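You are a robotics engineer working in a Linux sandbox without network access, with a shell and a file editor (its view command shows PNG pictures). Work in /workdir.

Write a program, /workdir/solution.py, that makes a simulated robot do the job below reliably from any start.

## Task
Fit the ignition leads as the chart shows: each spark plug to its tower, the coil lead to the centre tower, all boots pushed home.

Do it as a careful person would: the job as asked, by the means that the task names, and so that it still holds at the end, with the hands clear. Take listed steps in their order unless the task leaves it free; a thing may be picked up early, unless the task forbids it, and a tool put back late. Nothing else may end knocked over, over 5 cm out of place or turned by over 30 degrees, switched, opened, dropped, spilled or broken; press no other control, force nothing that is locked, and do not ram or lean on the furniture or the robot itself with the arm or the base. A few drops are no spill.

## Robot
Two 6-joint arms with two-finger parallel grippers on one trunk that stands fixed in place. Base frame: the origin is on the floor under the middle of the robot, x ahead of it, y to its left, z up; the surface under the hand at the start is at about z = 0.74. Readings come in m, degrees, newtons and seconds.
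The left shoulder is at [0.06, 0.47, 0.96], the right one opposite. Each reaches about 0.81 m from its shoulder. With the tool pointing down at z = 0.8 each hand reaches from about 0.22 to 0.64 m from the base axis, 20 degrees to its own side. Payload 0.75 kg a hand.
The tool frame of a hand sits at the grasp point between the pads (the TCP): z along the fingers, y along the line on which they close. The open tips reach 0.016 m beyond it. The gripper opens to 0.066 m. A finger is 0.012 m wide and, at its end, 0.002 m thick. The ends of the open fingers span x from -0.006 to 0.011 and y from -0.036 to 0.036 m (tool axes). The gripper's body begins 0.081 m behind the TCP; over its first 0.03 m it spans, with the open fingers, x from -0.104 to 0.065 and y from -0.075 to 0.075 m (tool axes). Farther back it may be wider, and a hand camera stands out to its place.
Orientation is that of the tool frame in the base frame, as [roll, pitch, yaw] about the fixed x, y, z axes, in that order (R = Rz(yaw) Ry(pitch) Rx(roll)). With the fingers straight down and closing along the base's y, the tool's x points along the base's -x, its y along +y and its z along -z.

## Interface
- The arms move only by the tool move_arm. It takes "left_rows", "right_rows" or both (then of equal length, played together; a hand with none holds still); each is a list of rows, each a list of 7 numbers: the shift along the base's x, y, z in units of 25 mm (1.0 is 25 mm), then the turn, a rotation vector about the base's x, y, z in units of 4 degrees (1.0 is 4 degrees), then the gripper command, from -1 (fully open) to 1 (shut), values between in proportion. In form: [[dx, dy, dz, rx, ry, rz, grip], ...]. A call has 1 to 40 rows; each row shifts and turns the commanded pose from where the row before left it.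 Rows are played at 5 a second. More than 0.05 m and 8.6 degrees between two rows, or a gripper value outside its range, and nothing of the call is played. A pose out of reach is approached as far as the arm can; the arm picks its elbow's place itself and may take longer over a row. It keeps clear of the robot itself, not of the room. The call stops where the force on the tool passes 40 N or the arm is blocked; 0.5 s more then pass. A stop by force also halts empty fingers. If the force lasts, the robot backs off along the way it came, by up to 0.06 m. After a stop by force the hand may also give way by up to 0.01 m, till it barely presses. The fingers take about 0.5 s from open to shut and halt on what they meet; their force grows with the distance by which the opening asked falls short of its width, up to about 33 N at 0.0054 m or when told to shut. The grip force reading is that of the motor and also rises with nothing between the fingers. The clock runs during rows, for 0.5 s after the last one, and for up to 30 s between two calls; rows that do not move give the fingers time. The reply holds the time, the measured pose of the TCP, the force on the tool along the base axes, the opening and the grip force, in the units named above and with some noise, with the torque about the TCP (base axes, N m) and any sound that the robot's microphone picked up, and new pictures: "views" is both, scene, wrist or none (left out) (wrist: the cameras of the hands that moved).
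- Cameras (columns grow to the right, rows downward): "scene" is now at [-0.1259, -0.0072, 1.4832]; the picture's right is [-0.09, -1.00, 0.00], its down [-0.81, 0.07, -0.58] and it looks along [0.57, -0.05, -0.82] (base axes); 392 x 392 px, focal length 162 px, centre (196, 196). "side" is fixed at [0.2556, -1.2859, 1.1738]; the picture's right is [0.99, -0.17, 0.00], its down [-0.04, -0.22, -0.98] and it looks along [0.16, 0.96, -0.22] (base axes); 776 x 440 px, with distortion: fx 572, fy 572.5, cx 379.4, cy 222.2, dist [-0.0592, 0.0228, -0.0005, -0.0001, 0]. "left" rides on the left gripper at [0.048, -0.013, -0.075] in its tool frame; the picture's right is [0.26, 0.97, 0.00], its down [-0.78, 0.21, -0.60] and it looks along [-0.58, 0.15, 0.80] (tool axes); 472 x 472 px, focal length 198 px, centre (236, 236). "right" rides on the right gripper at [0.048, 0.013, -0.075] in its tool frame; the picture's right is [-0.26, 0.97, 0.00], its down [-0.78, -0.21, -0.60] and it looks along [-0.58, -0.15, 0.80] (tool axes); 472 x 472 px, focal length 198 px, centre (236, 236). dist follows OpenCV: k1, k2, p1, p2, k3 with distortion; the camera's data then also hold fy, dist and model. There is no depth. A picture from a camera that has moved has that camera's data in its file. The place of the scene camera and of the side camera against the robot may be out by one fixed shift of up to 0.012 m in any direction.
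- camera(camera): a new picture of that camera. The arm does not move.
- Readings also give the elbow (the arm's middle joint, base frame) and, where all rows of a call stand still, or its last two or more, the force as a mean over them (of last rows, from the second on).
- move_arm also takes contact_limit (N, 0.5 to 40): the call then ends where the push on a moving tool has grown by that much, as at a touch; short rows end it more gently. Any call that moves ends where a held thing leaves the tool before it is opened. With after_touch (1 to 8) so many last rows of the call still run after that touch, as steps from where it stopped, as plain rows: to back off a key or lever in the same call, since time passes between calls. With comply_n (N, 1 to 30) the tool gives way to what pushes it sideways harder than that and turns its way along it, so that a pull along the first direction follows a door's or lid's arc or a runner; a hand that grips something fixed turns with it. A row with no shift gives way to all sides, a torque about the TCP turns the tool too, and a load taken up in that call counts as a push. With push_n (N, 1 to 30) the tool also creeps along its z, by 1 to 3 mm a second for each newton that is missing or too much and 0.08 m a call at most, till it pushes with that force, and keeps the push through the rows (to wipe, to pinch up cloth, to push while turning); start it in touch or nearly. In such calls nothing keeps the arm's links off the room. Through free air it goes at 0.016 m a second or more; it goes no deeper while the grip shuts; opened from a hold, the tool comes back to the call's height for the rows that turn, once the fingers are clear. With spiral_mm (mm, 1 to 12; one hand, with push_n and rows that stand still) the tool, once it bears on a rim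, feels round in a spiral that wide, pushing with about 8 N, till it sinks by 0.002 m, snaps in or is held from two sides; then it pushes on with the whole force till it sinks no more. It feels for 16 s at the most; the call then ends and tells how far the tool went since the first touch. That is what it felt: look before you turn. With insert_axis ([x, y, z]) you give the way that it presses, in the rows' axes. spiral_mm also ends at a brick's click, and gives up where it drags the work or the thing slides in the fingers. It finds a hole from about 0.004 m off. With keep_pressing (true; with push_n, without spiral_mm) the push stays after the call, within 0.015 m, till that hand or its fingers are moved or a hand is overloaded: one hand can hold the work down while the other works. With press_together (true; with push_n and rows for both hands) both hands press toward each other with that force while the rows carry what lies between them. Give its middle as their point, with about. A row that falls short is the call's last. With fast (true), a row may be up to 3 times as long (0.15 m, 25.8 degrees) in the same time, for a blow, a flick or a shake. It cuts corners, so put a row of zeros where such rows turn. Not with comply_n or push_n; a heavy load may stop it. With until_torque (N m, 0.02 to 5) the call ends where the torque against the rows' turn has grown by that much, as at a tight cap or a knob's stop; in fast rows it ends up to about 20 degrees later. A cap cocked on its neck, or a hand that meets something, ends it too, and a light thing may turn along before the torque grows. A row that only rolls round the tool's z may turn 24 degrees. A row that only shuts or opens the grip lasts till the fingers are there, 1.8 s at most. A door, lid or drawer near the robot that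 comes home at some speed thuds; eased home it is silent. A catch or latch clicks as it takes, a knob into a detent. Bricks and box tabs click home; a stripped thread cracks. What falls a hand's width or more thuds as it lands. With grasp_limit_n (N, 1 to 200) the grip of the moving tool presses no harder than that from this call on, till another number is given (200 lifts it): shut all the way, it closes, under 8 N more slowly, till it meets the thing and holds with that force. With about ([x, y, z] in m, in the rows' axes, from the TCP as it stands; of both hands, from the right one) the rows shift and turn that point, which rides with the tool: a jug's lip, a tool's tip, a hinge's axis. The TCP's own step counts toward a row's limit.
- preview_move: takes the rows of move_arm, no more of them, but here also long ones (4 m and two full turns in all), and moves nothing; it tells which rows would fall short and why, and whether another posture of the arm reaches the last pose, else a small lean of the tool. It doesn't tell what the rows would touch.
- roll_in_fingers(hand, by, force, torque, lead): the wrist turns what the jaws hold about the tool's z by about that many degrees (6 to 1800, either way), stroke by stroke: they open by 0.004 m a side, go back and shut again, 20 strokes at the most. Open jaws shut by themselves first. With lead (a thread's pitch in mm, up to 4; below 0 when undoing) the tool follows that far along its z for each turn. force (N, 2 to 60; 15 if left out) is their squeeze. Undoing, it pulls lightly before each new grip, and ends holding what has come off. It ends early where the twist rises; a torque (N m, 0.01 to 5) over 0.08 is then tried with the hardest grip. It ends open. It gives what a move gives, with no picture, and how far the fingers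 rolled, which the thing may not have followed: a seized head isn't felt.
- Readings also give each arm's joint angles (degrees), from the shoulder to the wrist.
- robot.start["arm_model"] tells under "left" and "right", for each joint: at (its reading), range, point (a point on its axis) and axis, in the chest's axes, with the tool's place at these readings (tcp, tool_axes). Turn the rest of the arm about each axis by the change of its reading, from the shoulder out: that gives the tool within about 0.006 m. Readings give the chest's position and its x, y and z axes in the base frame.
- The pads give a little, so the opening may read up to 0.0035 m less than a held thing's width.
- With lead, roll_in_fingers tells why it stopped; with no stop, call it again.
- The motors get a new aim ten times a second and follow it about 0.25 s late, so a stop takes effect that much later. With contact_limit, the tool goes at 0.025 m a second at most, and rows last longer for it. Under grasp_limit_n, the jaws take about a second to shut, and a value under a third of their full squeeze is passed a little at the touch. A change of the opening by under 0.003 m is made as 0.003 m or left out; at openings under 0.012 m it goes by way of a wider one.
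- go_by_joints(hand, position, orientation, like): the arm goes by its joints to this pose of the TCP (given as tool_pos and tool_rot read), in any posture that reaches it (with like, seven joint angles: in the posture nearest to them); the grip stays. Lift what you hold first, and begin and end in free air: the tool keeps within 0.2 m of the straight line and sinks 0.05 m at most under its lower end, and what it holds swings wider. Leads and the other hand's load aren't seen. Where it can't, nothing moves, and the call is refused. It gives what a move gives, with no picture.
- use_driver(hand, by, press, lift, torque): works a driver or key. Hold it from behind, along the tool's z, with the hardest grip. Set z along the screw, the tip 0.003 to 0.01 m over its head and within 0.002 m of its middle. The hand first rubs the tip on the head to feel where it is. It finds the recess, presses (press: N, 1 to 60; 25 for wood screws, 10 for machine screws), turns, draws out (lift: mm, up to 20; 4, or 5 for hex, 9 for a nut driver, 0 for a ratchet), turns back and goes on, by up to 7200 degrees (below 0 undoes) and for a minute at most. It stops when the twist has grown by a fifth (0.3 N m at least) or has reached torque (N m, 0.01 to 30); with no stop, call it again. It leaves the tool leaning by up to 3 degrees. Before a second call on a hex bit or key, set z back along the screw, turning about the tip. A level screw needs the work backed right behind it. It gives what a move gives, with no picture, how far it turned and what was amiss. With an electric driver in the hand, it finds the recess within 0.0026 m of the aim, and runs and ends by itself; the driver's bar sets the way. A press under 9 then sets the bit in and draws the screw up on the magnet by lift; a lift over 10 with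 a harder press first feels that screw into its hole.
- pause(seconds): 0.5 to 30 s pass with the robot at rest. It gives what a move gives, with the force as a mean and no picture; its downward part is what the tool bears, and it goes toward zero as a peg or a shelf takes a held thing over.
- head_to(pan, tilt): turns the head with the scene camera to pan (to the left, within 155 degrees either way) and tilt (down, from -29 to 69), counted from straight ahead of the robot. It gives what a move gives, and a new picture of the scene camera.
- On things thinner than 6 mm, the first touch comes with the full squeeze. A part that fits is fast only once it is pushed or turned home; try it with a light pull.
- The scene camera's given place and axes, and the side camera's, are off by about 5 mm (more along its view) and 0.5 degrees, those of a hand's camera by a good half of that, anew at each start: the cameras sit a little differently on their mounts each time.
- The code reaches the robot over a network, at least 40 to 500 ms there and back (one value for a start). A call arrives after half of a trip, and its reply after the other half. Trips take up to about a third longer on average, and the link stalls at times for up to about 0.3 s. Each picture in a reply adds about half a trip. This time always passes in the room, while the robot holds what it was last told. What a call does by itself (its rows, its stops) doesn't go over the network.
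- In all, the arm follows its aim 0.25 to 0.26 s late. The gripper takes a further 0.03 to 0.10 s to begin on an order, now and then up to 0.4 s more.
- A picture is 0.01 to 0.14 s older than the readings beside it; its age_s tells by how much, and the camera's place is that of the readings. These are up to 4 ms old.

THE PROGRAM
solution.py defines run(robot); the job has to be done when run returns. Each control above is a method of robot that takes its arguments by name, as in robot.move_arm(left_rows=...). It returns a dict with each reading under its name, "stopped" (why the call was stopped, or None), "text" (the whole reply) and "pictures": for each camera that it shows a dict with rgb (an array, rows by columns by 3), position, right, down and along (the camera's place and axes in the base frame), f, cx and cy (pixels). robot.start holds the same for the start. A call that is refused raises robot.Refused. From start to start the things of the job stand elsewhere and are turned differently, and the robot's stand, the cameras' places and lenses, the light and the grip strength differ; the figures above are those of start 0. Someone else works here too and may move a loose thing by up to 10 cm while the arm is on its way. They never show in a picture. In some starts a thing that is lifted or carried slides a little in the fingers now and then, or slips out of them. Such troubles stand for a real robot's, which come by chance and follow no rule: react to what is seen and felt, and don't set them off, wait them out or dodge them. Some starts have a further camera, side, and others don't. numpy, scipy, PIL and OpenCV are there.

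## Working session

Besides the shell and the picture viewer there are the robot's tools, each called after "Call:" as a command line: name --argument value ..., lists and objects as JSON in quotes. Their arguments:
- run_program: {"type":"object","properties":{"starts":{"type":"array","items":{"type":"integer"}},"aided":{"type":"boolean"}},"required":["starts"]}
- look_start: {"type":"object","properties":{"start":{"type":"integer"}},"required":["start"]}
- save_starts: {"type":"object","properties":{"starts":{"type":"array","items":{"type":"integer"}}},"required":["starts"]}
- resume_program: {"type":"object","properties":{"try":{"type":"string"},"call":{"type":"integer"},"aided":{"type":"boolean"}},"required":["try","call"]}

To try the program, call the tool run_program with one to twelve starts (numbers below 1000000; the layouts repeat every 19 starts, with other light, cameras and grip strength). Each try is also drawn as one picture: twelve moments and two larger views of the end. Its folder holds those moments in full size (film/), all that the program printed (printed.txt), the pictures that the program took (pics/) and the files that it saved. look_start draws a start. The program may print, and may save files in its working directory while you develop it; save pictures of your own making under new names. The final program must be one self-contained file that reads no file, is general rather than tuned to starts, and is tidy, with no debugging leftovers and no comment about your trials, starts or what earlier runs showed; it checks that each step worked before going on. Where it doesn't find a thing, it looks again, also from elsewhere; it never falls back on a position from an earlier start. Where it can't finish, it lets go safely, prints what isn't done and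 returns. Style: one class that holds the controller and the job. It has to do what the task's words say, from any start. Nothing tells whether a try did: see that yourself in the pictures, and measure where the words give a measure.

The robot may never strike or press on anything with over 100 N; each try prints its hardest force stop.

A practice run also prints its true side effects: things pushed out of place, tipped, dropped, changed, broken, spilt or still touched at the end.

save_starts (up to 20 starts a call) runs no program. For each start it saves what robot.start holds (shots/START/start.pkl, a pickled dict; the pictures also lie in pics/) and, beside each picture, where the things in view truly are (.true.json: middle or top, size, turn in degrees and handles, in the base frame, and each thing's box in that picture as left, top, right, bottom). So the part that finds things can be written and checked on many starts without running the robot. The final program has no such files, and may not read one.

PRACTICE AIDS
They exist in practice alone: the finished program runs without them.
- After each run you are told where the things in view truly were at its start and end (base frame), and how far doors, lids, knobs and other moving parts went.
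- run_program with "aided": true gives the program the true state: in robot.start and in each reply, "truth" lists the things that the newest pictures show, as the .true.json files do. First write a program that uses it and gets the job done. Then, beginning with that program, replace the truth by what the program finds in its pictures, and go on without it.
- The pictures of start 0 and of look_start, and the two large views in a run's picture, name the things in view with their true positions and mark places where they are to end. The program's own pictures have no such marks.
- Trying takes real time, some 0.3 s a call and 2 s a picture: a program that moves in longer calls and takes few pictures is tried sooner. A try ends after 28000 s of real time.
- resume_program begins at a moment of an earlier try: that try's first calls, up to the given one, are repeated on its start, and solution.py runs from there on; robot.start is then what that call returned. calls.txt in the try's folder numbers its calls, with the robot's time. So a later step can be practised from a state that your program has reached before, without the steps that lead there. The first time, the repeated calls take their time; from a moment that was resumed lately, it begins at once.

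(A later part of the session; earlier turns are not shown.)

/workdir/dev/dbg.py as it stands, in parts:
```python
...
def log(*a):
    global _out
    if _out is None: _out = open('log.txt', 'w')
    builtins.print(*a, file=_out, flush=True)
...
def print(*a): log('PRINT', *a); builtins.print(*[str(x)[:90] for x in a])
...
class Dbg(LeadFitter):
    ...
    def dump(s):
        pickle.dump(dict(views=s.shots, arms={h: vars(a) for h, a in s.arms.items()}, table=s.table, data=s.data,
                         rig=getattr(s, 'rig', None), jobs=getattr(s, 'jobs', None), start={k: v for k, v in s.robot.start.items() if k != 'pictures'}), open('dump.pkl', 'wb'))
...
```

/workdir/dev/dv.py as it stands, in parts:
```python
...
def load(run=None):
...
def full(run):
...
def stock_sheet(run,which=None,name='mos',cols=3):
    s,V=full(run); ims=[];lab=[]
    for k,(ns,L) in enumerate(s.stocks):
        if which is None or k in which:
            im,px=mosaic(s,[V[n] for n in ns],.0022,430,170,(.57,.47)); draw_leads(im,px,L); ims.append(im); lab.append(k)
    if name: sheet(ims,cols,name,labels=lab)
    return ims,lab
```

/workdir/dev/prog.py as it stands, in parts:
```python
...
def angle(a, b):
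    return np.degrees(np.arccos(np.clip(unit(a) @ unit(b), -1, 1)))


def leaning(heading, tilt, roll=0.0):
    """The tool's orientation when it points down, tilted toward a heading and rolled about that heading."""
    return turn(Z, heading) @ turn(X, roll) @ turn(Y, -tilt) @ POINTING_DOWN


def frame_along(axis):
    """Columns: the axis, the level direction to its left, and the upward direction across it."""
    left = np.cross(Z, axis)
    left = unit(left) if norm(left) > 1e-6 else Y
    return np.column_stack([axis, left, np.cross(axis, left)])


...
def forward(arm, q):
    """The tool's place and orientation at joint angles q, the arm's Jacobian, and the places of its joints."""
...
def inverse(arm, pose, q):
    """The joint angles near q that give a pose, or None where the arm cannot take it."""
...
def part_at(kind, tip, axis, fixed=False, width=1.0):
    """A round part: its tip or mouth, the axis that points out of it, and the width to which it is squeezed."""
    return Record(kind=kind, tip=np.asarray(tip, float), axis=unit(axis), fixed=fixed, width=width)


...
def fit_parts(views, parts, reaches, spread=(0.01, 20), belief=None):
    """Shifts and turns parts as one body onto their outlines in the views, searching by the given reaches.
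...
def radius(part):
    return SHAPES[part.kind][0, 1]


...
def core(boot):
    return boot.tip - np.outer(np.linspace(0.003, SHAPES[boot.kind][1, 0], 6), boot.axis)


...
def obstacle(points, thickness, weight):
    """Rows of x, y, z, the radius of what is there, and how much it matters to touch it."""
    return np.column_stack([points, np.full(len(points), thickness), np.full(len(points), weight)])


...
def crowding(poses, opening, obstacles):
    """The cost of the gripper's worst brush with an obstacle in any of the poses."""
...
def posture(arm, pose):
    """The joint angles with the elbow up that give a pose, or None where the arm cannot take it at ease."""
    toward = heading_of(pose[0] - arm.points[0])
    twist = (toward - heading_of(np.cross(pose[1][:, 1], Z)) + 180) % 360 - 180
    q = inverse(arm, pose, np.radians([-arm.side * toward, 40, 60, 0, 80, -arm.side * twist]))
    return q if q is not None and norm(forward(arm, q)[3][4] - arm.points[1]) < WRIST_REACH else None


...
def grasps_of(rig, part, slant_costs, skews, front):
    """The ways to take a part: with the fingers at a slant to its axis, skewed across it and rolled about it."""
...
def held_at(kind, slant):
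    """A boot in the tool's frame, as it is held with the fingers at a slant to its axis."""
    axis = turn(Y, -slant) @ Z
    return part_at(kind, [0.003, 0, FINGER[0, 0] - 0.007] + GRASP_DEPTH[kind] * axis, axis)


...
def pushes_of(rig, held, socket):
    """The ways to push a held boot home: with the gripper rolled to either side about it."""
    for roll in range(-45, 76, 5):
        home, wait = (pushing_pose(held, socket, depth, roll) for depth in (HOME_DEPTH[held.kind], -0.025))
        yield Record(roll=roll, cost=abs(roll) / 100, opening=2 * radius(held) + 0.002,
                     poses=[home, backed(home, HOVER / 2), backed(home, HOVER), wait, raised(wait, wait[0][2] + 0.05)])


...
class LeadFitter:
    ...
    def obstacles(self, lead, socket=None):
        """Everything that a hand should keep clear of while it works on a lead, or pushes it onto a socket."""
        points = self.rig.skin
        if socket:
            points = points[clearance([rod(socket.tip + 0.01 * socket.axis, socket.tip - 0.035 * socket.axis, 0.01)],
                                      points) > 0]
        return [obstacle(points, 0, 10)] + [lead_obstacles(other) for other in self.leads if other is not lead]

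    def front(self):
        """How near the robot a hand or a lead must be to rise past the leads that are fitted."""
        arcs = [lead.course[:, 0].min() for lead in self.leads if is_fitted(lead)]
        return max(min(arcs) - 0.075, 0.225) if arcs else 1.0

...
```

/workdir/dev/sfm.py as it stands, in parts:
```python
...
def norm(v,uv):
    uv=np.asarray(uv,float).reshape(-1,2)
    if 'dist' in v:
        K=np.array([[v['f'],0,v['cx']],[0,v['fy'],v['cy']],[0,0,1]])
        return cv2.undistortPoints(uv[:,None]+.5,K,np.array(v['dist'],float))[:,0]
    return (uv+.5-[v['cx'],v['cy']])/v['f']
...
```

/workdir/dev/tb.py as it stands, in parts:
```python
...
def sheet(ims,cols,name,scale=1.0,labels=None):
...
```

Call:
run_program --starts '[4,5,7]' --aided true

```text
start 4: the program ran to its end; ended at 241 s after 165 calls; force stops 2, the hardest at 43 N; side effects: ig lead a is still touched; ig lead is still touched; picture: runs/010_start4/film.png
truly, at the start (base frame, m): plug lead middle [0.408, 0.13, 0.747]; plug boot middle [0.357, 0.395, 0.749], turned 9.0 degrees; tower boot middle [0.456, -0.127, 0.751], turned -178.0 degrees; plug lead middle [0.354, -0.013, 0.745]; plug boot middle [0.354, 0.257, 0.749], turned 0.0 degrees; tower boot middle [0.354, -0.275, 0.75], turned 180.0 degrees; plug lead middle [0.399, 0.095, 0.75]; plug boot middle [0.435, 0.362, 0.749], turned 172.0 degrees; tower boot middle [0.39, -0.167, 0.75], turned 180.0 degrees; plug lead middle [0.428, 0.005, 0.745]; plug boot middle [0.45, 0.273, 0.749], turned -3.0 degrees; tower boot middle [0.4, -0.255, 0.75], turned 178.0 degrees; coil lead middle [0.44, -0.405, 0.753]; tower boot middle [0.354, -0.363, 0.75], turned 89.0 degrees
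truly, at the end (base frame, m): plug lead middle [0.374, 0.088, 0.804]; plug boot middle [0.39, 0.341, 0.749], turned 170.0 degrees; tower boot middle [0.397, -0.143, 0.76], turned -34.0 degrees; plug lead middle [0.357, -0.013, 0.748]; plug boot middle [0.362, 0.257, 0.749], turned -180.0 degrees; tower boot middle [0.362, -0.275, 0.75], turned -179.0 degrees; plug lead middle [0.332, 0.069, 0.753]; plug boot middle [0.367, 0.335, 0.753], turned -152.0 degrees; tower boot middle [0.305, -0.19, 0.751], turned -180.0 degrees; plug lead middle [0.393, 0.002, 0.853]; plug boot middle [0.457, 0.21, 0.817], turned -139.0 degrees; tower boot middle [0.484, -0.197, 0.849], turned -126.0 degrees; coil lead middle [0.44, -0.405, 0.753]; tower boot middle [0.354, -0.363, 0.75], turned 89.0 degrees
a move was stopped: stopped in row 4 (left hand): the force on the tool passed its limit a
tion.py", line 1036, in follow
    self.play(commands, rest)
    ~~~~~~~~~^^^^^^^^^^^^^^^^
  File "solution.py", line 1023, in play
    raise Setback(f"a move was stopped: {self.reading['stopped']}")
<run_path>.Setback: a move was stopped: stopped in row 2 (left hand): the force on the tool passed its limit at 40 N (the readings are from after the stop); the commanded pose is now the measured one

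start 5: the program ran to its end; ended at 86 s after 44 calls; force stops 0; side effects: none; picture: runs/010_start5/film.png
truly, at the start (base frame, m): plug lead middle [0.318, 0.085, 0.745]; plug boot middle [0.326, 0.355, 0.749], turned -2.0 degrees; tower boot middle [0.31, -0.177, 0.75], turned 178.0 degrees; plug lead middle [0.355, -0.017, 0.745]; plug boot middle [0.358, 0.253, 0.749], turned -1.0 degrees; tower boot middle [0.351, -0.279, 0.75], turned 179.0 degrees; plug lead middle [0.434, 0.059, 0.747]; plug boot middle [0.448, 0.322, 0.749], turned 7.0 degrees; tower boot middle [0.339, -0.179, 0.751], turned 153.0 degrees; plug lead middle [0.456, -0.034, 0.745]; plug boot middle [0.42, 0.234, 0.75], turned -162.0 degrees; tower boot middle [0.473, -0.295, 0.751], turned 17.0 degrees; coil lead middle [0.423, -0.4, 0.753]; tower boot middle [0.32, -0.364, 0.75], turned 96.0 degrees
truly, at the end (base frame, m): plug lead middle [0.318, 0.085, 0.745]; plug boot middle [0.326, 0.355, 0.749], turned -2.0 degrees; tower boot middle [0.308, -0.177, 0.75], turned 177.0 degrees; plug lead middle [0.355, -0.017, 0.745]; plug boot middle [0.358, 0.253, 0.749], turned -1.0 degrees; tower boot middle [0.351, -0.279, 0.75], turned 179.0 degrees; plug lead middle [0.434, 0.06, 0.746]; plug boot middle [0.451, 0.324, 0.749], turned 6.0 degrees; tower boot middle [0.339, -0.179, 0.75], turned 149.0 degrees; plug lead middle [0.456, -0.034, 0.745]; plug boot middle [0.42, 0.234, 0.75], turned -163.0 degrees; tower boot middle [0.473, -0.295, 0.751], turned 17.0 degrees; coil lead middle [0.423, -0.4, 0.753]; tower boot middle [0.32, -0.364, 0.75], turned 96.0 degrees; firing order chart middle [0.786, -0.283, 0.873], turned -105.0 degrees
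the right hand has no good hold of its red part
^^^^^
  File "solution.py", line 1043, in move
    self.follow({hand: self.joint_path(hand, poses, step) for hand, poses in routes.items()}, rest, learn)
                       ~~~~~~~~~~~~~~~^^^^^^^^^^^^^^^^^^^
  File "solution.py", line 994, in joint_path
    raise Setback(f"the {hand} hand cannot reach {np.round(pose[0], 2)}")
<run_path>.Setback: the right hand cannot reach [ 0.38 -0.13  0.81]

start 7: the program ran to its end; ended at 818 s after 503 calls; force stops 1, the hardest at 50 N; side effects: none; picture: runs/010_start7/film.png
truly, at the start (base frame, m): plug lead middle [0.323, 0.09, 0.745]; plug boot middle [0.331, 0.36, 0.749], turned -2.0 degrees; tower boot middle [0.316, -0.172, 0.75], turned 178.0 degrees; plug lead middle [0.347, -0.022, 0.745]; plug boot middle [0.352, 0.248, 0.749], turned -1.0 degrees; tower boot middle [0.341, -0.284, 0.75], turned 179.0 degrees; plug lead middle [0.382, 0.065, 0.745]; plug boot middle [0.379, 0.335, 0.749], turned 1.0 degrees; tower boot middle [0.384, -0.197, 0.75], turned -179.0 degrees; plug lead middle [0.414, -0.058, 0.745]; plug boot middle [0.412, 0.212, 0.749], turned 0.0 degrees; tower boot middle [0.416, -0.32, 0.75], turned -180.0 degrees; coil lead middle [0.445, -0.413, 0.754]; tower boot middle [0.355, -0.376, 0.75], turned 85.0 degrees
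truly, at the end (base frame, m): plug lead middle [0.322, 0.105, 0.745]; plug boot middle [0.335, 0.374, 0.749], turned -4.0 degrees; tower boot middle [0.315, -0.157, 0.75], turned 180.0 degrees; plug lead middle [0.368, -0.093, 0.896]; plug boot middle [0.455, 0.03, 0.817], turned -113.0 degrees; tower boot middle [0.517, -0.196, 0.882], turned 174.0 degrees; plug lead middle [0.374, -0.063, 0.865]; plug boot middle [0.456, 0.12, 0.817], turned -134.0 degrees; tower boot middle [0.484, -0.243, 0.85], turned -178.0 degrees; plug lead middle [0.391, 0.004, 0.85]; plug boot middle [0.457, 0.21, 0.817], turned -136.0 degrees; tower boot middle [0.484, -0.196, 0.849], turned -126.0 degrees; coil lead middle [0.448, -0.295, 0.838]; tower boot middle [0.501, -0.22, 0.866], turned 149.0 degrees
the right hand cannot reach [ 0.5  -0.18  0.9 ]
the right hand cannot reach [ 0.5  -0.18  0.9 ]
nothing that is seen can be taken for the coil lead
the right hand cannot reach [ 0.26 -0.2   0.79]
the right hand has no good hold of its red part
a move was stopped: stopped in row 3 (right hand): the force on the tool passed its limit
```

```bash
cd /workdir; cat > dev/lg.sh <<'E'
#!/bin/bash
# compact log: lg.sh RUN [from] [to]
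grep -v '^ *[0-9.]*       ' /workdir/runs/*$1/log.txt | grep -v 'heard: snap' | awk -v a=${2:-0} -v b=${3:-99999} '{if ($1+0>0 && $1 ~ /^[0-9]+\.[0-9]$/) t=$1+0; if (t>=a && t<=b) print}' | tr -s ' ' | cut -c1-${W:-135}
E
chmod +x dev/lg.sh; dev/lg.sh 010_start7
```

```text
 62.6 STOCK 0 cpu 6s views 24 - 31
 62.6 plan r[421 -328 746]h-90e2s0.91 1.2
 62.6 plan b[419 215 748]h91e4s0.92 0.8
 62.6 FIT the lead of plug 1
 62.6 PICK right r[421 -328 746]h-90e2s0.91 cost 1.2 slant 56 head -78 roll -0 front 0.415
 62.6 PICK left b[419 215 748]h91e4s0.92 cost 0.8 slant 60 head 91 roll -8 front 0.412
 83.8 held right [3.9 0.0 7.4] slant 55 0.0124
 83.8 held left [3.0 0.0 7.5] slant 60 0.017
 89.8 TUG 457 -> 485 [ 5. -8. -3.] [ 5. 6. -3.]
 98.5 PUSH red -25
 113.9 PRESS right held [3.5 0.1 7.3] slant 55 most 18 from -6.7 to 10.8 stuck 6.4 snapped True
PRINT the right hand cannot reach [ 0.5 -0.18 0.9 ]
PRINT the right hand cannot reach [ 0.5 -0.18 0.9 ]
 122.9 [reply] None ['heard: thud']
 135.4 STOCK 1 cpu 6s views 38 - 45
 135.4 plan b[449 191 746]h51e-1s0.93 1.2
 135.4 FIT the lead of plug 1
 135.4 PICK left b[449 191 746]h51e-1s0.93 cost 1.2 slant 60 head 51 roll -8 front 0.422
 154.7 held left [4.1 0.0 9.9] slant 60 0.017
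 163.8 PUSH black 0
 172.6 PRESS left held [3.3 -0.4 10.3] slant 61 most 18 from -6.1 to -0.3 stuck -0.2 snapped False
 193.4 PRESS left held [3.4 -1.2 11.2] slant 66 most 18 from -6.9 to 21.7 stuck 19.6 snapped False
 211.2 PRESS left held [-25.2 0.8 20.8] slant 66 most 30 from 22.8 to 29.9 stuck 23.2 snapped True
 233.1 STOCK 2 cpu 6s views 51 - 58
 233.1 plan r[380 -206 746]h-95e4s0.91 2.0
 233.1 plan b[387 339 746]h90e0s0.94 0.1
 233.1 FIT the lead of plug 2
 233.1 PICK right r[380 -206 746]h-95e4s0.91 cost 2.0 slant 55 head -95 roll 0 front 0.293
 233.1 PICK left b[387 339 746]h90e0s0.94 cost 0.1 slant 60 head 90 roll 0 front 0.293
 255.0 held right [2.7 0.0 9.3] slant 55 0.0127
 255.0 held left [3.5 -0.0 8.6] slant 60 0.017
 261.8 TUG 460 -> 489 [ 0. -5. 2.] [2. 7. 1.]
 270.4 PUSH red 20
 285.5 PRESS right held [3.3 0.1 9.9] slant 55 most 18 from -5.3 to 14.8 stuck None snapped True
 293.4 PUSH black 0
 315.1 PRESS left held [3.2 -0.4 8.7] slant 61 most 18 from -6.3 to 29.8 stuck 22.5 snapped True
 337.7 STOCK 3 cpu 7s views 67 - 74
 337.7 plan r[346 -292 746]h-90e-6s0.79 0.5
 337.7 plan b[360 252 747]h88e-1s0.94 3.5
 337.7 FIT the lead of plug 3
 337.7 PICK right r[346 -292 746]h-90e-6s0.79 cost 0.5 slant 70 head -90 roll 0 front 0.295
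 337.7 PICK left b[360 252 747]h88e-1s0.94 cost 3.5 slant 75 head 88 roll 0 front 0.295
 359.0 held right [4.2 -0.0 8.2] slant 70 0.0127
 359.0 held left [4.0 0.0 7.9] slant 75 0.017
 365.1 TUG 471 -> 485 [ 4. -6. -3.] [ 4. 6. -2.]
 372.9 PUSH red 25
 388.2 PRESS right held [5.3 0.1 8.3] slant 72 most 18 from -6.5 to 7.0 stuck 4.8 snapped False
 401.8 PRESS right held [-16.5 -0.1 14.2] slant 72 most 30 from 8.1 to 11.8 stuck 8.4 snapped True
 410.0 PUSH black -20
 429.9 PRESS left held [2.6 -0.8 9.0] slant 75 most 18 from -6.9 to 20.9 stuck 15.0 snapped False
 449.0 PRESS left held [-26.9 0.3 16.1] slant 75 most 30 from 24.0 to 31.4 stuck 24.3 snapped True
 470.9 STOCK 4 cpu 8s views 83 - 90
PRINT nothing that is seen can be taken for the coil lead
 493.0 STOCK 5 cpu 8s views 91 - 98
 493.0 plan r[354 -377 747]h173e8s0.96 0.7
 493.0 FIT the coil lead
 493.0 PICK right r[354 -377 747]h173e8s0.96 cost 0.7 slant 55 head 173 roll 0 front 0.400
 518.1 held right [3.6 0.0 8.2] slant 55 0.0127
 529.6 PUSH red 45
 546.5 PRESS right held [4.4 -0.0 8.4] slant 55 most 18 from -5.6 to 13.7 stuck 8.4 snapped True
 569.6 STOCK 6 cpu 8s views 103 - 110
 569.6 plan r[321 -179 747]h-89e0s0.95 None
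 569.6 plan b[339 364 748]h88e-1s0.94 0.9
 569.6 DRAG r[321 -179 747]h-89e0s0.95 -> [321 -174 747]
 569.6 PICK right r[321 -179 747]h-89e0s0.95 cost 0.8 slant 120 head -89 roll 0 front 0.292
 593.1 held right [3.2 -0.0 8.4] slant 120 0.0124
 618.7 STOCK 7 cpu 7s views 113 - 120
 618.7 plan r[320 -173 747]h-93e0s0.89 None
 618.7 plan b[340 370 747]h87e-1s0.94 0.7
 618.7 DRAG r[320 -173 747]h-93e0s0.89 -> [321 -168 747]
 618.7 PICK right r[320 -173 747]h-93e0s0.89 cost 1.4 slant 145 head 87 roll -0 front 0.263
PRINT the right hand cannot reach [ 0.26 -0.2 0.79]
 642.1 STOCK 8 cpu 7s views 122 - 129
 642.1 plan r[320 -173 747]h-93e1s0.94 None
 642.1 plan b[340 370 747]h87e-0s0.94 0.9
 642.1 DRAG r[320 -173 747]h-93e1s0.94 -> [321 -168 747]
 642.1 PICK right r[320 -173 747]h-93e1s0.94 cost 2.1 slant 120 head -93 roll -8 front 0.225
 657.0 [reply] None ["right hand out of reach, approached as far as the arm can: row 29 (row 29: the arm would meet the robot's body; s
 660.3 [reply] None ["right hand out of reach, approached as far as the arm can: row 1 (row 1: the arm would meet the robot's body; sho
 661.2 [reply] None ["right hand out of reach, approached as far as the arm can: row 1 (row 1: the arm would meet the robot's body; sho
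 662.2 [reply] None ["right hand out of reach, approached as far as the arm can: row 1 (row 1: the arm would meet the robot's body; sho
 663.5 held right [14.1 0.0 69.4] slant 115 0.0
PRINT the right hand has no good hold of its red part
 666.8 [reply] None ["right hand out of reach, approached as far as the arm can: row 1 (row 1: the arm would meet the robot's body; sho
 667.7 [reply] None ["right hand out of reach, approached as far as the arm can: row 1 (row 1: the arm would meet the robot's body; sho
 670.2 [reply] stopped in row 3 (right hand): the force on the tool passed its limit at 50 N (the readings are from after the stop) (ha
PRINT a move was stopped: stopped in row 3 (right hand): the force on the tool passed its limit at 50 N (the readings are from after th
 688.6 STOCK 9 cpu 8s views 132 - 139
 688.6 plan r[321 -173 747]h-92e-1s0.90 None
 688.6 plan b[340 370 748]h87e-0s0.94 1.1
 688.6 DRAG r[321 -173 747]h-92e-1s0.90 -> [321 -168 747]
 688.6 PICK right r[321 -173 747]h-92e-1s0.90 cost 1.6 slant 118 head -112 roll -0 front 0.292
 713.4 held right [2.9 0.0 8.7] slant 120 0.0127
 739.8 STOCK 10 cpu 8s views 142 - 149
 739.8 plan r[321 -172 747]h-86e-0s0.94 None
 739.8 plan b[339 370 747]h89e-1s0.94 1.1
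 739.8 DRAG r[321 -172 747]h-86e-0s0.94 -> [321 -168 747]
 739.8 PICK right r[321 -172 747]h-86e-0s0.94 cost 1.4 slant 145 head 94 roll 0 front 0.262
 763.6 held right [2.9 0.0 8.7] slant 146 0.0124
 789.2 STOCK 11 cpu 8s views 152 - 159
 789.2 plan r[321 -168 747]h-90e-0s0.92 None
 789.2 plan b[343 374 747]h87e-1s0.95 0.4
 789.2 DRAG r[321 -168 747]h-90e-0s0.92 -> [321 -164 747]
 789.2 PICK right r[321 -168 747]h-90e-0s0.92 cost 1.8 slant 120 head -90 roll 0 front 0.263
 812.0 held right [2.6 0.0 7.1] slant 120 0.0124
```

View /workdir/runs/010_start7/film.png

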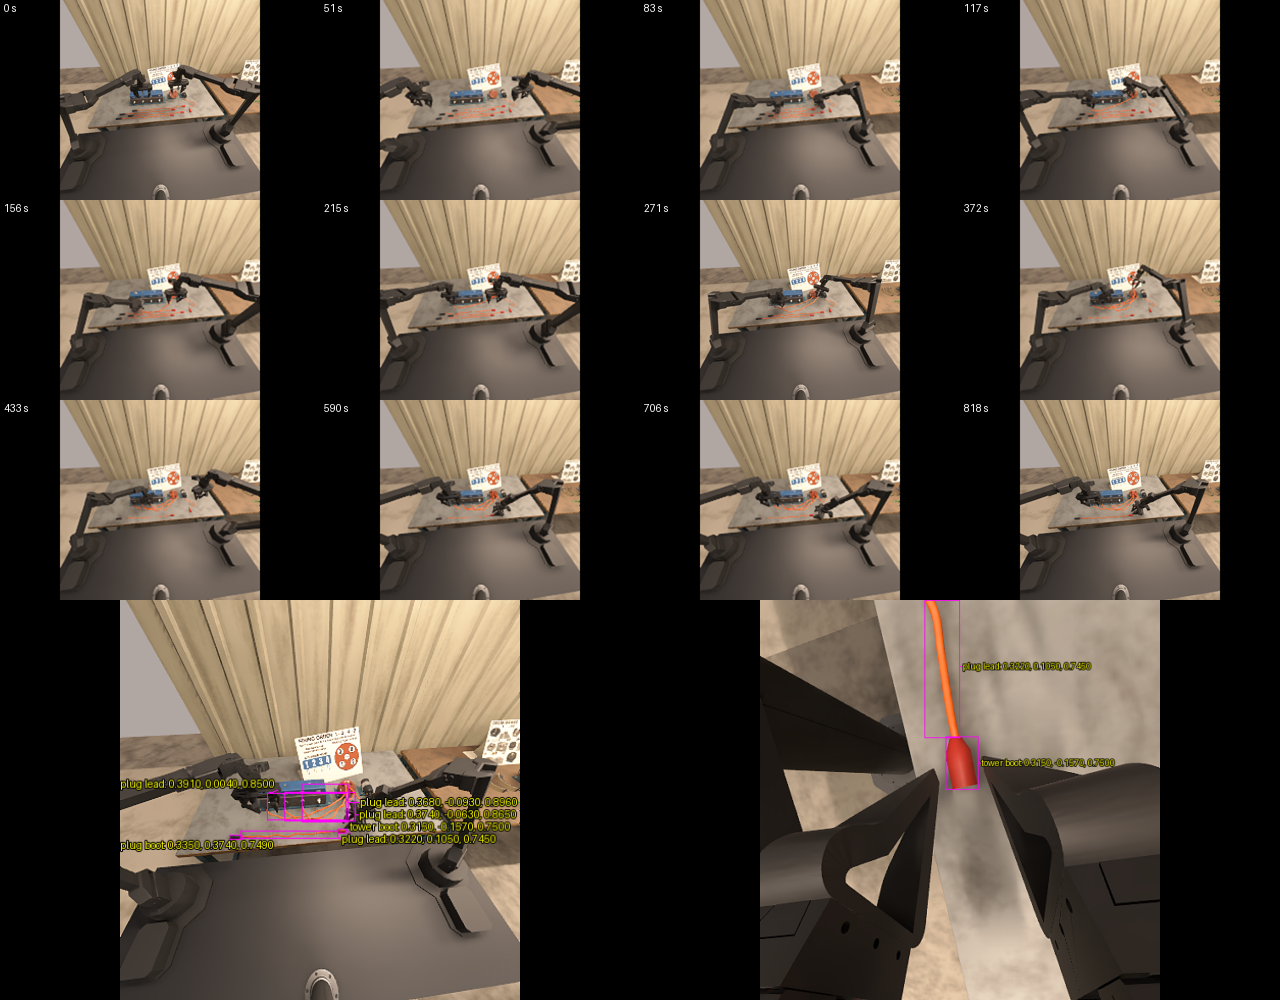

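```bash
cd /workdir && dev/lg.sh 010_start4 | grep -v File | head -32;  dev/lg.sh 010_start5 | head -12; grep -A45 'PUSH black' runs/010_start7/log.txt | sed -n '48,112p' | grep -E 'lean|PRESS' | tr -s ' ' | cut -c1-100 | head -30
```

```text
 56.8 STOCK 0 cpu 7s views 24 - 31
 56.8 plan r[396 -170 753]h-89e5s0.91 None
 56.8 plan b[435 372 750]h83e-0s0.94 0.3
 56.8 DRAG r[396 -170 753]h-89e5s0.91 -> [322 -169 752]
 56.8 PICK right r[396 -170 753]h-89e5s0.91 cost 3.8 slant 76 head -109 roll 2 front 0.400
 78.0 held right [4.7 0.0 9.7] slant 75 0.0161
 102.2 STOCK 1 cpu 6s views 34 - 41
 102.2 plan r[409 -257 753]h-85e-0s0.93 0.2
 102.2 plan b[450 283 751]h88e-0s0.81 3.4
 102.2 FIT the lead of plug 1
 102.2 PICK right r[409 -257 753]h-85e-0s0.93 cost 0.2 slant 55 head -85 roll 0 front 0.406
 102.2 PICK left b[450 283 751]h88e-0s0.81 cost 3.4 slant 75 head 88 roll -16 front 0.433
 122.0 held right [2.9 0.0 6.8] slant 55 0.0132
 122.0 held left [2.5 0.0 12.4] slant 75 0.018
 127.2 TUG 462 -> 484 [ 4. -6. -3.] [ 6. 7. -2.]
 136.0 PUSH red -25
 153.3 PRESS right held [0.0 0.2 5.8] slant 51 most 18 from -8.6 to 12.2 stuck 11.2 snapped False
 167.5 PRESS right held [-13.0 -0.1 20.9] slant 51 most 30 from 4.6 to 12.2 stuck 7.4 snapped True
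 174.6 PUSH black 0
 195.0 PRESS left held [2.6 -0.3 12.7] slant 77 most 18 from -5.3 to 31.4 stuck 19.1 snapped True
 214.8 STOCK 2 cpu 6s views 50 - 57
 214.8 plan r[320 -177 753]h-91e6s0.94 0.8
 214.8 plan b[414 343 754]h56e-16s0.75 8.7
 214.8 DRAG b[414 343 754]h56e-16s0.75 -> [349 346 750]
 214.8 PICK left c[378 292 766]h55e-3s0.00 cost 3.2 slant 75 head 55 roll 0 front 0.288
 234.2 held left [1.5 0.0 9.1] slant 75 0.006
 239.1 [reply] stopped in row 4 (left hand): the force on the tool passed its limit at 43 N (the readings are from after the stop); the
PRINT a move was stopped: stopped in row 4 (left hand): the force on the tool passed its limit at 43 N (the readings are from after the
 240.8 [reply] stopped in row 2 (left hand): the force on the tool passed its limit at 40 N (the readings are from after the stop); the
Traceback (most recent call last):
PRINT the right hand has no good hold of its red part
 298.6 lean 0N mouth [-2.4 -0.1 0.1] F [-5. 4. -2.] op 0.017
 299.5 lean 0N mouth [1.4 0.1 -0.1] F [-5. 6. -2.] op 0.017
 300.4 lean 0N mouth [5.4 0.3 -0.5] F [-6. 5. -2.] op 0.017
 301.3 lean 0N mouth [7.9 -0.2 -0.1] F [-7. 5. -0.] op 0.017
 302.2 lean 0N mouth [8.4 -0.8 0.1] F [-12. 7. -1.] op 0.017
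 303.3 lean 3N mouth [11.8 0.7 1.1] F [-7. 3. 0.] op 0.017
 304.2 lean 3N mouth [15.2 0.2 1.1] F [-11. 7. 1.] op 0.017
 305.1 lean 3N mouth [18.6 0.1 1.2] F [-11. 7. -1.] op 0.017
 306.0 lean 3N mouth [20.9 0.1 1.1] F [-14. 7. -1.] op 0.017
 306.9 lean 3N mouth [21.8 -0.2 1.1] F [-17. 9. 1.] op 0.017
 307.8 lean 6N mouth [22.5 -0.1 1.2] F [-19. 8. 1.] op 0.017
 308.7 lean 9N mouth [23.3 -0.2 1.1] F [-23. 9. 2.] op 0.017
 309.6 lean 12N mouth [23.8 -0.2 1.0] F [-23. 8. 2.] op 0.017
 310.5 lean 15N mouth [23.9 -0.3 0.9] F [-24. 5. 3.] op 0.017
 311.4 lean 18N mouth [26.1 0.0 0.8] F [-25. 4. -0.] op 0.017
 312.3 lean 18N mouth [27.6 -0.2 1.0] F [-26. 4. 2.] op 0.017
 313.2 lean 18N mouth [29.5 -0.4 0.9] F [-26. 6. 1.] op 0.017
 314.1 lean 15N mouth [30.1 -0.3 0.9] F [-29. 8. 0.] op 0.017
 315.1 lean 0N mouth [29.8 0.2 0.7] F [-6. 3. 3.] op 0.017
 315.1 PRESS left held [3.2 -0.4 8.7] slant 61 most 18 from -6.3 to 29.8 stuck 22.5 snapped True
 415.3 lean 0N mouth [-4.1 0.5 -0.5] F [-6. 5. -3.] op 0.017
 416.2 lean 0N mouth [-1.0 -0.2 -0.9] F [-7. 6. -3.] op 0.017
 417.1 lean 0N mouth [2.9 0.7 -0.4] F [-6. 5. -2.] op 0.017
 418.1 lean 0N mouth [6.2 0.3 -0.9] F [-7. 6. -4.] op 0.017
 419.0 lean 0N mouth [8.4 -0.1 -0.1] F [-8. 6. -2.] op 0.017
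 419.9 lean 0N mouth [8.7 -0.1 -0.1] F [-12. 12. -2.] op 0.017
 420.8 lean 3N mouth [9.2 -0.3 0.3] F [-16. 11. -1.] op 0.017
 421.7 lean 6N mouth [14.0 0.7 0.8] F [-8. 2. 0.] op 0.017
 422.6 lean 6N mouth [15.0 0.3 0.9] F [-18. 9. -1.] op 0.017
 423.5 lean 9N mouth [16.3 0.5 0.8] F [-15. 5. 0.] op 0.017
```

```bash
cd /workdir && grep -E 'robot.s body|50 N' runs/010_start7/log.txt | sed -n '1p;7p' | cut -c1-330; grep -A14 '234.2' runs/010_start4/log.txt | tr -s ' ' | cut -c1-120 | head -8; cat > dev/t.py <<'E'
from dv import *
a,l=stock_sheet('010_start4',None,None); b,m=stock_sheet('010_start7',[3,4,5,6],None)
sheet(a+b,2,'mos',1.4,labels=l+m)
E
cd dev && python3 t.py
```

```text
 657.0    [reply] None ["right hand out of reach, approached as far as the arm can: row 29 (row 29: the arm would meet the robot's body; short by 0.004 m and 0.0 degrees)"]
 670.2    [reply] stopped in row 3 (right hand): the force on the tool passed its limit at 50 N (the readings are from after the stop) (hand on the robot's body); the commanded pose is now the measured one ["stopped in row 3 (right hand): the force on the tool passed its limit at 50 N (the readings are from after the stop) (hand
 234.2 held left [1.5 0.0 9.1] slant 75 0.006
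 237.2 picked l at [348 279 815] err [-1.4 -2.2 0.2] [ 0.3 -0.2 -0.5] F [-3. 4. 1.] op 0.006
 239.1 [reply] stopped in row 4 (left hand): the force on the tool passed its limit at 43 N (the readings are from after
PRINT a move was stopped: stopped in row 4 (left hand): the force on the tool passed its limit at 43 N (the readings are
 240.8 [reply] stopped in row 2 (left hand): the force on the tool passed its limit at 40 N (the readings are from after
Traceback (most recent call last):
 File "solution.py", line 1454, in run
 self.advance(undone[0])
```

View /workdir/v/mos.png

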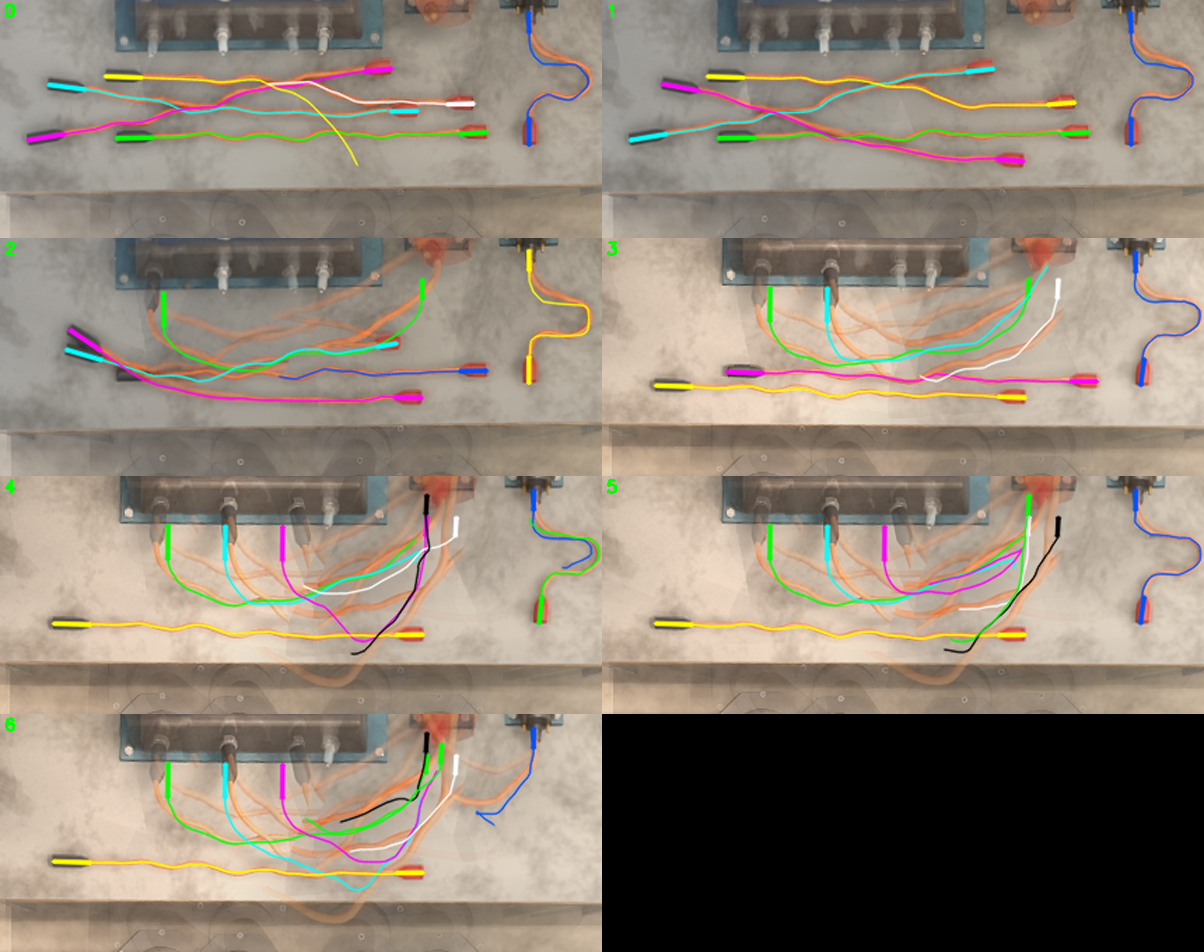

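```bash
cd /workdir
cat > dev/t.py <<'E'
from dv import *
s,V=full('010_start7'); s.leads=s.stocks[6][1]
for l in s.leads:
    for e in l.ends.values(): e.width=1
job=s.jobs[4]; so=job.sockets['red']; arm=s.arms['right']
lead=[l for l in s.leads if not any(e.fixed for e in l.ends.values())][0]
print(so.tip, so.axis, arm.errors[:6]*57.3)
O=s.obstacles(lead,so)
fixed=np.vstack([obstacle(core(e),radius(e),6) for l in s.leads for e in l.ends.values() if e.fixed])
for slant in (40,45,50,55,60,65,70,75):
    row=[]
    for p in pushes_of(s.rig,held_at('red',slant),so):
        if p.roll%15==0:
            q=inverse(arm,p.poses[0],np.radians([-20,40,60,0,80,0])); r=norm(forward(arm,q)[3][4]-arm.points[1]) if q is not None else 0
            ok=''.join('y' if posture(arm,x) is not None else 'n' for x in p.poses)
            row.append(f"{p.roll}:{ok} {crowding(p.poses,p.opening,O[0]):.0f}/{crowding(p.poses,p.opening,fixed):.0f}")
    print(slant,' '.join(row[2:]))
# seated boots seen
W=[V[n] for n in s.stocks[6][0]]
for j in s.jobs:
    for k,b in j.boots.items():
        f=fit_parts(W,[part_at(k,b.tip,b.axis)],(.004,.003,.002))[0]; print(j.name,k,((f.tip-b.tip)@frame_along(b.axis)*1000).round(1),round(angle(f.axis,b.axis),1),round(f.found,2),f.seen)
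E
cd dev && python3 t.py | cut -c1-170
```

```text
[ 0.5273 -0.2458  0.8743] [-0.6873  0.0386  0.7253] [ 0.1415  0.5897 -0.0169 -1.4166 -1.731  -0.876 ]
40 -15:yyyyy 0/0 0:yyyyy 0/0 15:yyyyy 0/0 30:yyyyy 0/0 45:yyyyy 0/0 60:yyyyy 0/0 75:yyyyy 0/0
45 -15:yyyyy 0/0 0:yyyyy 0/0 15:yyyyy 0/0 30:yyyyy 0/0 45:yyyyy 0/0 60:yyyyy 0/0 75:yyyyy 0/0
50 -15:yynyy 0/0 0:yyyyy 0/0 15:yyyyy 0/0 30:yyyyy 0/0 45:yyyyy 0/0 60:yyyyy 0/0 75:yyyyy 0/0
55 -15:ynnyy 0/0 0:yynyy 0/0 15:yyyyy 0/0 30:yyyyy 0/0 45:yyyyy 0/0 60:yyyyy 0/0 75:yyyyy 0/0
60 -15:nnnyn 0/0 0:ynnyy 0/0 15:yyyyy 0/0 30:yyyyy 0/0 45:yyyyy 0/0 60:yyyyy 0/0 75:yyyyy 0/0
65 -15:nnnnn 0/0 0:nnnyn 0/0 15:yynyy 0/0 30:yyyyy 0/0 45:yyyyy 0/0 60:yyyyy 0/0 75:yyyyy 0/0
70 -15:nnnnn 0/0 0:nnnnn 0/0 15:ynnyy 0/0 30:yyyyy 0/0 45:yyyyy 0/0 60:yyyyy 0/0 75:yyyyy 0/0
75 -15:nnnnn 0/0 0:nnnnn 0/0 15:nnnyn 0/0 30:yynyy 0/0 45:yyyyy 0/0 60:yyyyy 0/0 75:yyyyy 0/0
the lead of plug 1 red [-0.5 -0.4  0.5] 4.6 0.62 72
the lead of plug 1 black [-2.2  0.  -0.1] 1.7 0.58 97
the lead of plug 2 red [1.  0.  0.1] 2.2 0.84 62
the lead of plug 2 black [-3.7  0.3  0.4] 1.5 0.64 64
the lead of plug 3 red [-3.9  0.3  0.3] 2.0 0.63 79
the lead of plug 3 black [-4.1  0.6 -0.6] 1.4 0.63 82
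the coil lead red [-0.1  1.   0.2] 4.0 0.68 87
```

```bash
cd /workdir && cat > dev/t.py <<'E'
from dv import *
s,V=full('010_start7'); s.leads=s.stocks[6][1]
job=s.jobs[4]; so=job.sockets['red']; arm=s.arms['right']
lead=[l for l in s.leads if not any(e.fixed for e in l.ends.values())][0]
O=s.obstacles(lead); print(s.front(), len(s.leads))
for g in grasps_of(s.rig,lead.ends['red'],{55:0,70:0},(0,12),s.front()):
    if abs(g.poses[0][1][2,1])<.05:
        ok=''.join('y' if posture(arm,x) is not None else 'n' for x in g.poses)
        print(round(g.cost,1),ok,[round(crowding(g.poses,g.opening,o),1) for o in O])
# pitch joint for fit grasps
for slant,head in ((50,-90),(55,-90),(70,-90),(55,-120),(55,-70)):
    print(slant,head)
    for x in (.22,.26,.3,.35):
        row=[]
        for y in (-.05,-.1,-.15,-.2,-.25,-.3,-.35):
            A=Record(**vars(arm)); A.limits=arm.limits*2
            q=posture(A,(np.array([x,y,.75]),leaning(head,90-slant))); q2=posture(A,(np.array([x,y,.93]),leaning(head,90-slant)))
            row.append('--' if q is None or q2 is None else f'{q[4]*57.3:.0f}/{q2[4]*57.3:.0f}')
        print('  ',x,*row)
E
cd dev && python3 t.py | cut -c1-170
```

```text
0.29196402897830437 8
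0.0 yyyyyyyy [0.0, np.float64(1.3), np.float64(18.0), np.float64(18.0), 0.0, np.float64(18.0), 0.0, np.float64(15.0)]
0.5 yyyyyyyy [0.0, np.float64(0.1), np.float64(18.0), np.float64(18.0), 0.0, np.float64(18.0), 0.0, np.float64(0.0)]
0.0 yyyyyyyy [0.0, np.float64(0.5), np.float64(18.0), np.float64(18.0), 0.0, np.float64(18.0), 0.0, np.float64(4.6)]
0.5 yyyyyyyy [0.0, np.float64(0.1), np.float64(18.0), np.float64(16.1), 0.0, np.float64(18.0), 0.0, np.float64(0.0)]
50 -90
   0.22 104/125 92/114 83/106 76/101 69/96 62/92 56/89
   0.26 -- 94/115 85/107 77/101 70/96 64/92 58/88
   0.3 -- 97/117 87/109 80/102 73/96 66/92 60/87
   0.35 -- -- 91/111 83/104 76/98 69/92 63/88
55 -90
   0.22 96/118 86/108 78/101 70/96 63/92 57/89 51/86
   0.26 -- 88/110 79/102 72/97 65/92 59/88 53/85
   0.3 -- 90/112 81/104 74/98 67/92 61/88 55/84
   0.35 -- 95/116 85/106 77/99 70/94 64/89 58/84
70 -90
   0.22 74/98 66/91 59/86 53/83 47/80 41/78 35/76
   0.26 77/100 68/93 61/87 55/83 49/80 43/77 38/75
   0.3 80/103 71/95 63/89 57/84 51/80 46/77 40/74
   0.35 -- 75/98 67/91 60/86 54/82 49/78 44/75
55 -120
   0.22 99/121 88/111 80/104 74/100 67/96 62/93 56/90
   0.26 -- 92/114 84/107 77/102 71/97 65/94 60/91
   0.3 -- 97/119 88/110 80/104 74/100 69/96 63/92
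   0.35 -- -- 94/116 86/108 79/103 74/98 69/95
55 -70
   0.22 89/110 80/102 72/95 65/91 58/87 52/84 46/81
   0.26 90/111 80/102 72/95 65/90 59/86 53/82 47/79
   0.3 92/112 82/102 73/95 66/90 60/85 54/81 48/77
   0.35 -- 84/104 75/96 68/90 61/85 55/80 50/75
```

```bash
cd /workdir && grep -E 'joint 6' runs/010_start5/log.txt | head -2| cut -c1-330; cat > dev/t.py <<'E'
from dv import *
s,V=full('010_start5'); arm=s.arms['right']; print(arm.errors[:6]*57.3)
for t,h,tag,q,cmd,F,M,op,bias in s.data['moves'][-12:]:
    if h=='right': print(t,tag,(q*57.3).round(0),(bias*57.3).round(1),cmd[0])
g=(np.array([.339,-.183,.75]),leaning(-121,35)); print(posture(arm,g)*57.3)
D=pickle.load(open(s.dir+'/dump.pkl','rb')); print(D['start']['arm_model']['right']['range'])
E
cd dev && python3 t.py | cut -c1-170
```

```text
  78.3    [reply] None ['right hand out of reach, approached as far as the arm can: row 1 (row 1: joint 6 at its end (1 is at the shoulder); short by 0.007 m and 5.0 degrees)']
  79.6    [reply] None ['right hand out of reach, approached as far as the arm can: row 3 (row 3: joint 6 at its end (1 is at the shoulder); short by 0.007 m and 2.0 degrees)']
[-0.0958 -0.1477 -0.109   0.5499 -0.6549 -4.8454]
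58.8 take_stock [55.  2. 93.  6. 80. 49.] [-0.1  0.  -0.1  0.  -0.2 -0.2] [ 0.2675 -0.1437  1.0396]
75.2 travel [ 50.  55.  61.  -7. 101. 175.] [-0.2 -1.1  0.7  0.7 -1.3  0.6] [ 0.356  -0.157   0.7891]
78.3 pick [ 50.  55.  61.  -7. 101. 175.] [-0.5 -2.3  1.8  1.6 -2.5  1.7] [ 0.356  -0.1565  0.7967]
79.6 pick [ 49.  55.  62.  -6. 100. 175.] [-0.4 -3.4  3.   1.7 -3.6  2.8] [ 0.3516 -0.1623  0.788 ]
80.9 pick [ 49.  55.  63.  -6. 100. 175.] [-0.4 -3.4  3.   1.7 -3.6  2.8] [ 0.347  -0.1676  0.7794]
84.2 put_down [ 49.  63.  51.  -6. 108. 174.] [-0.4 -3.4  3.   1.7 -3.6  2.8] [ 0.354  -0.1614  0.7645]
[ 48.7301  52.4071  74.9975  -5.8768  87.148  171.8107]
[[-175.0, 175.0], [-104.0, 70.0], [0.0, 0.0], [2.0, 178.0], [-175.0, 175.0], [-105.0, 126.0], [-175.0, 175.0]]
```

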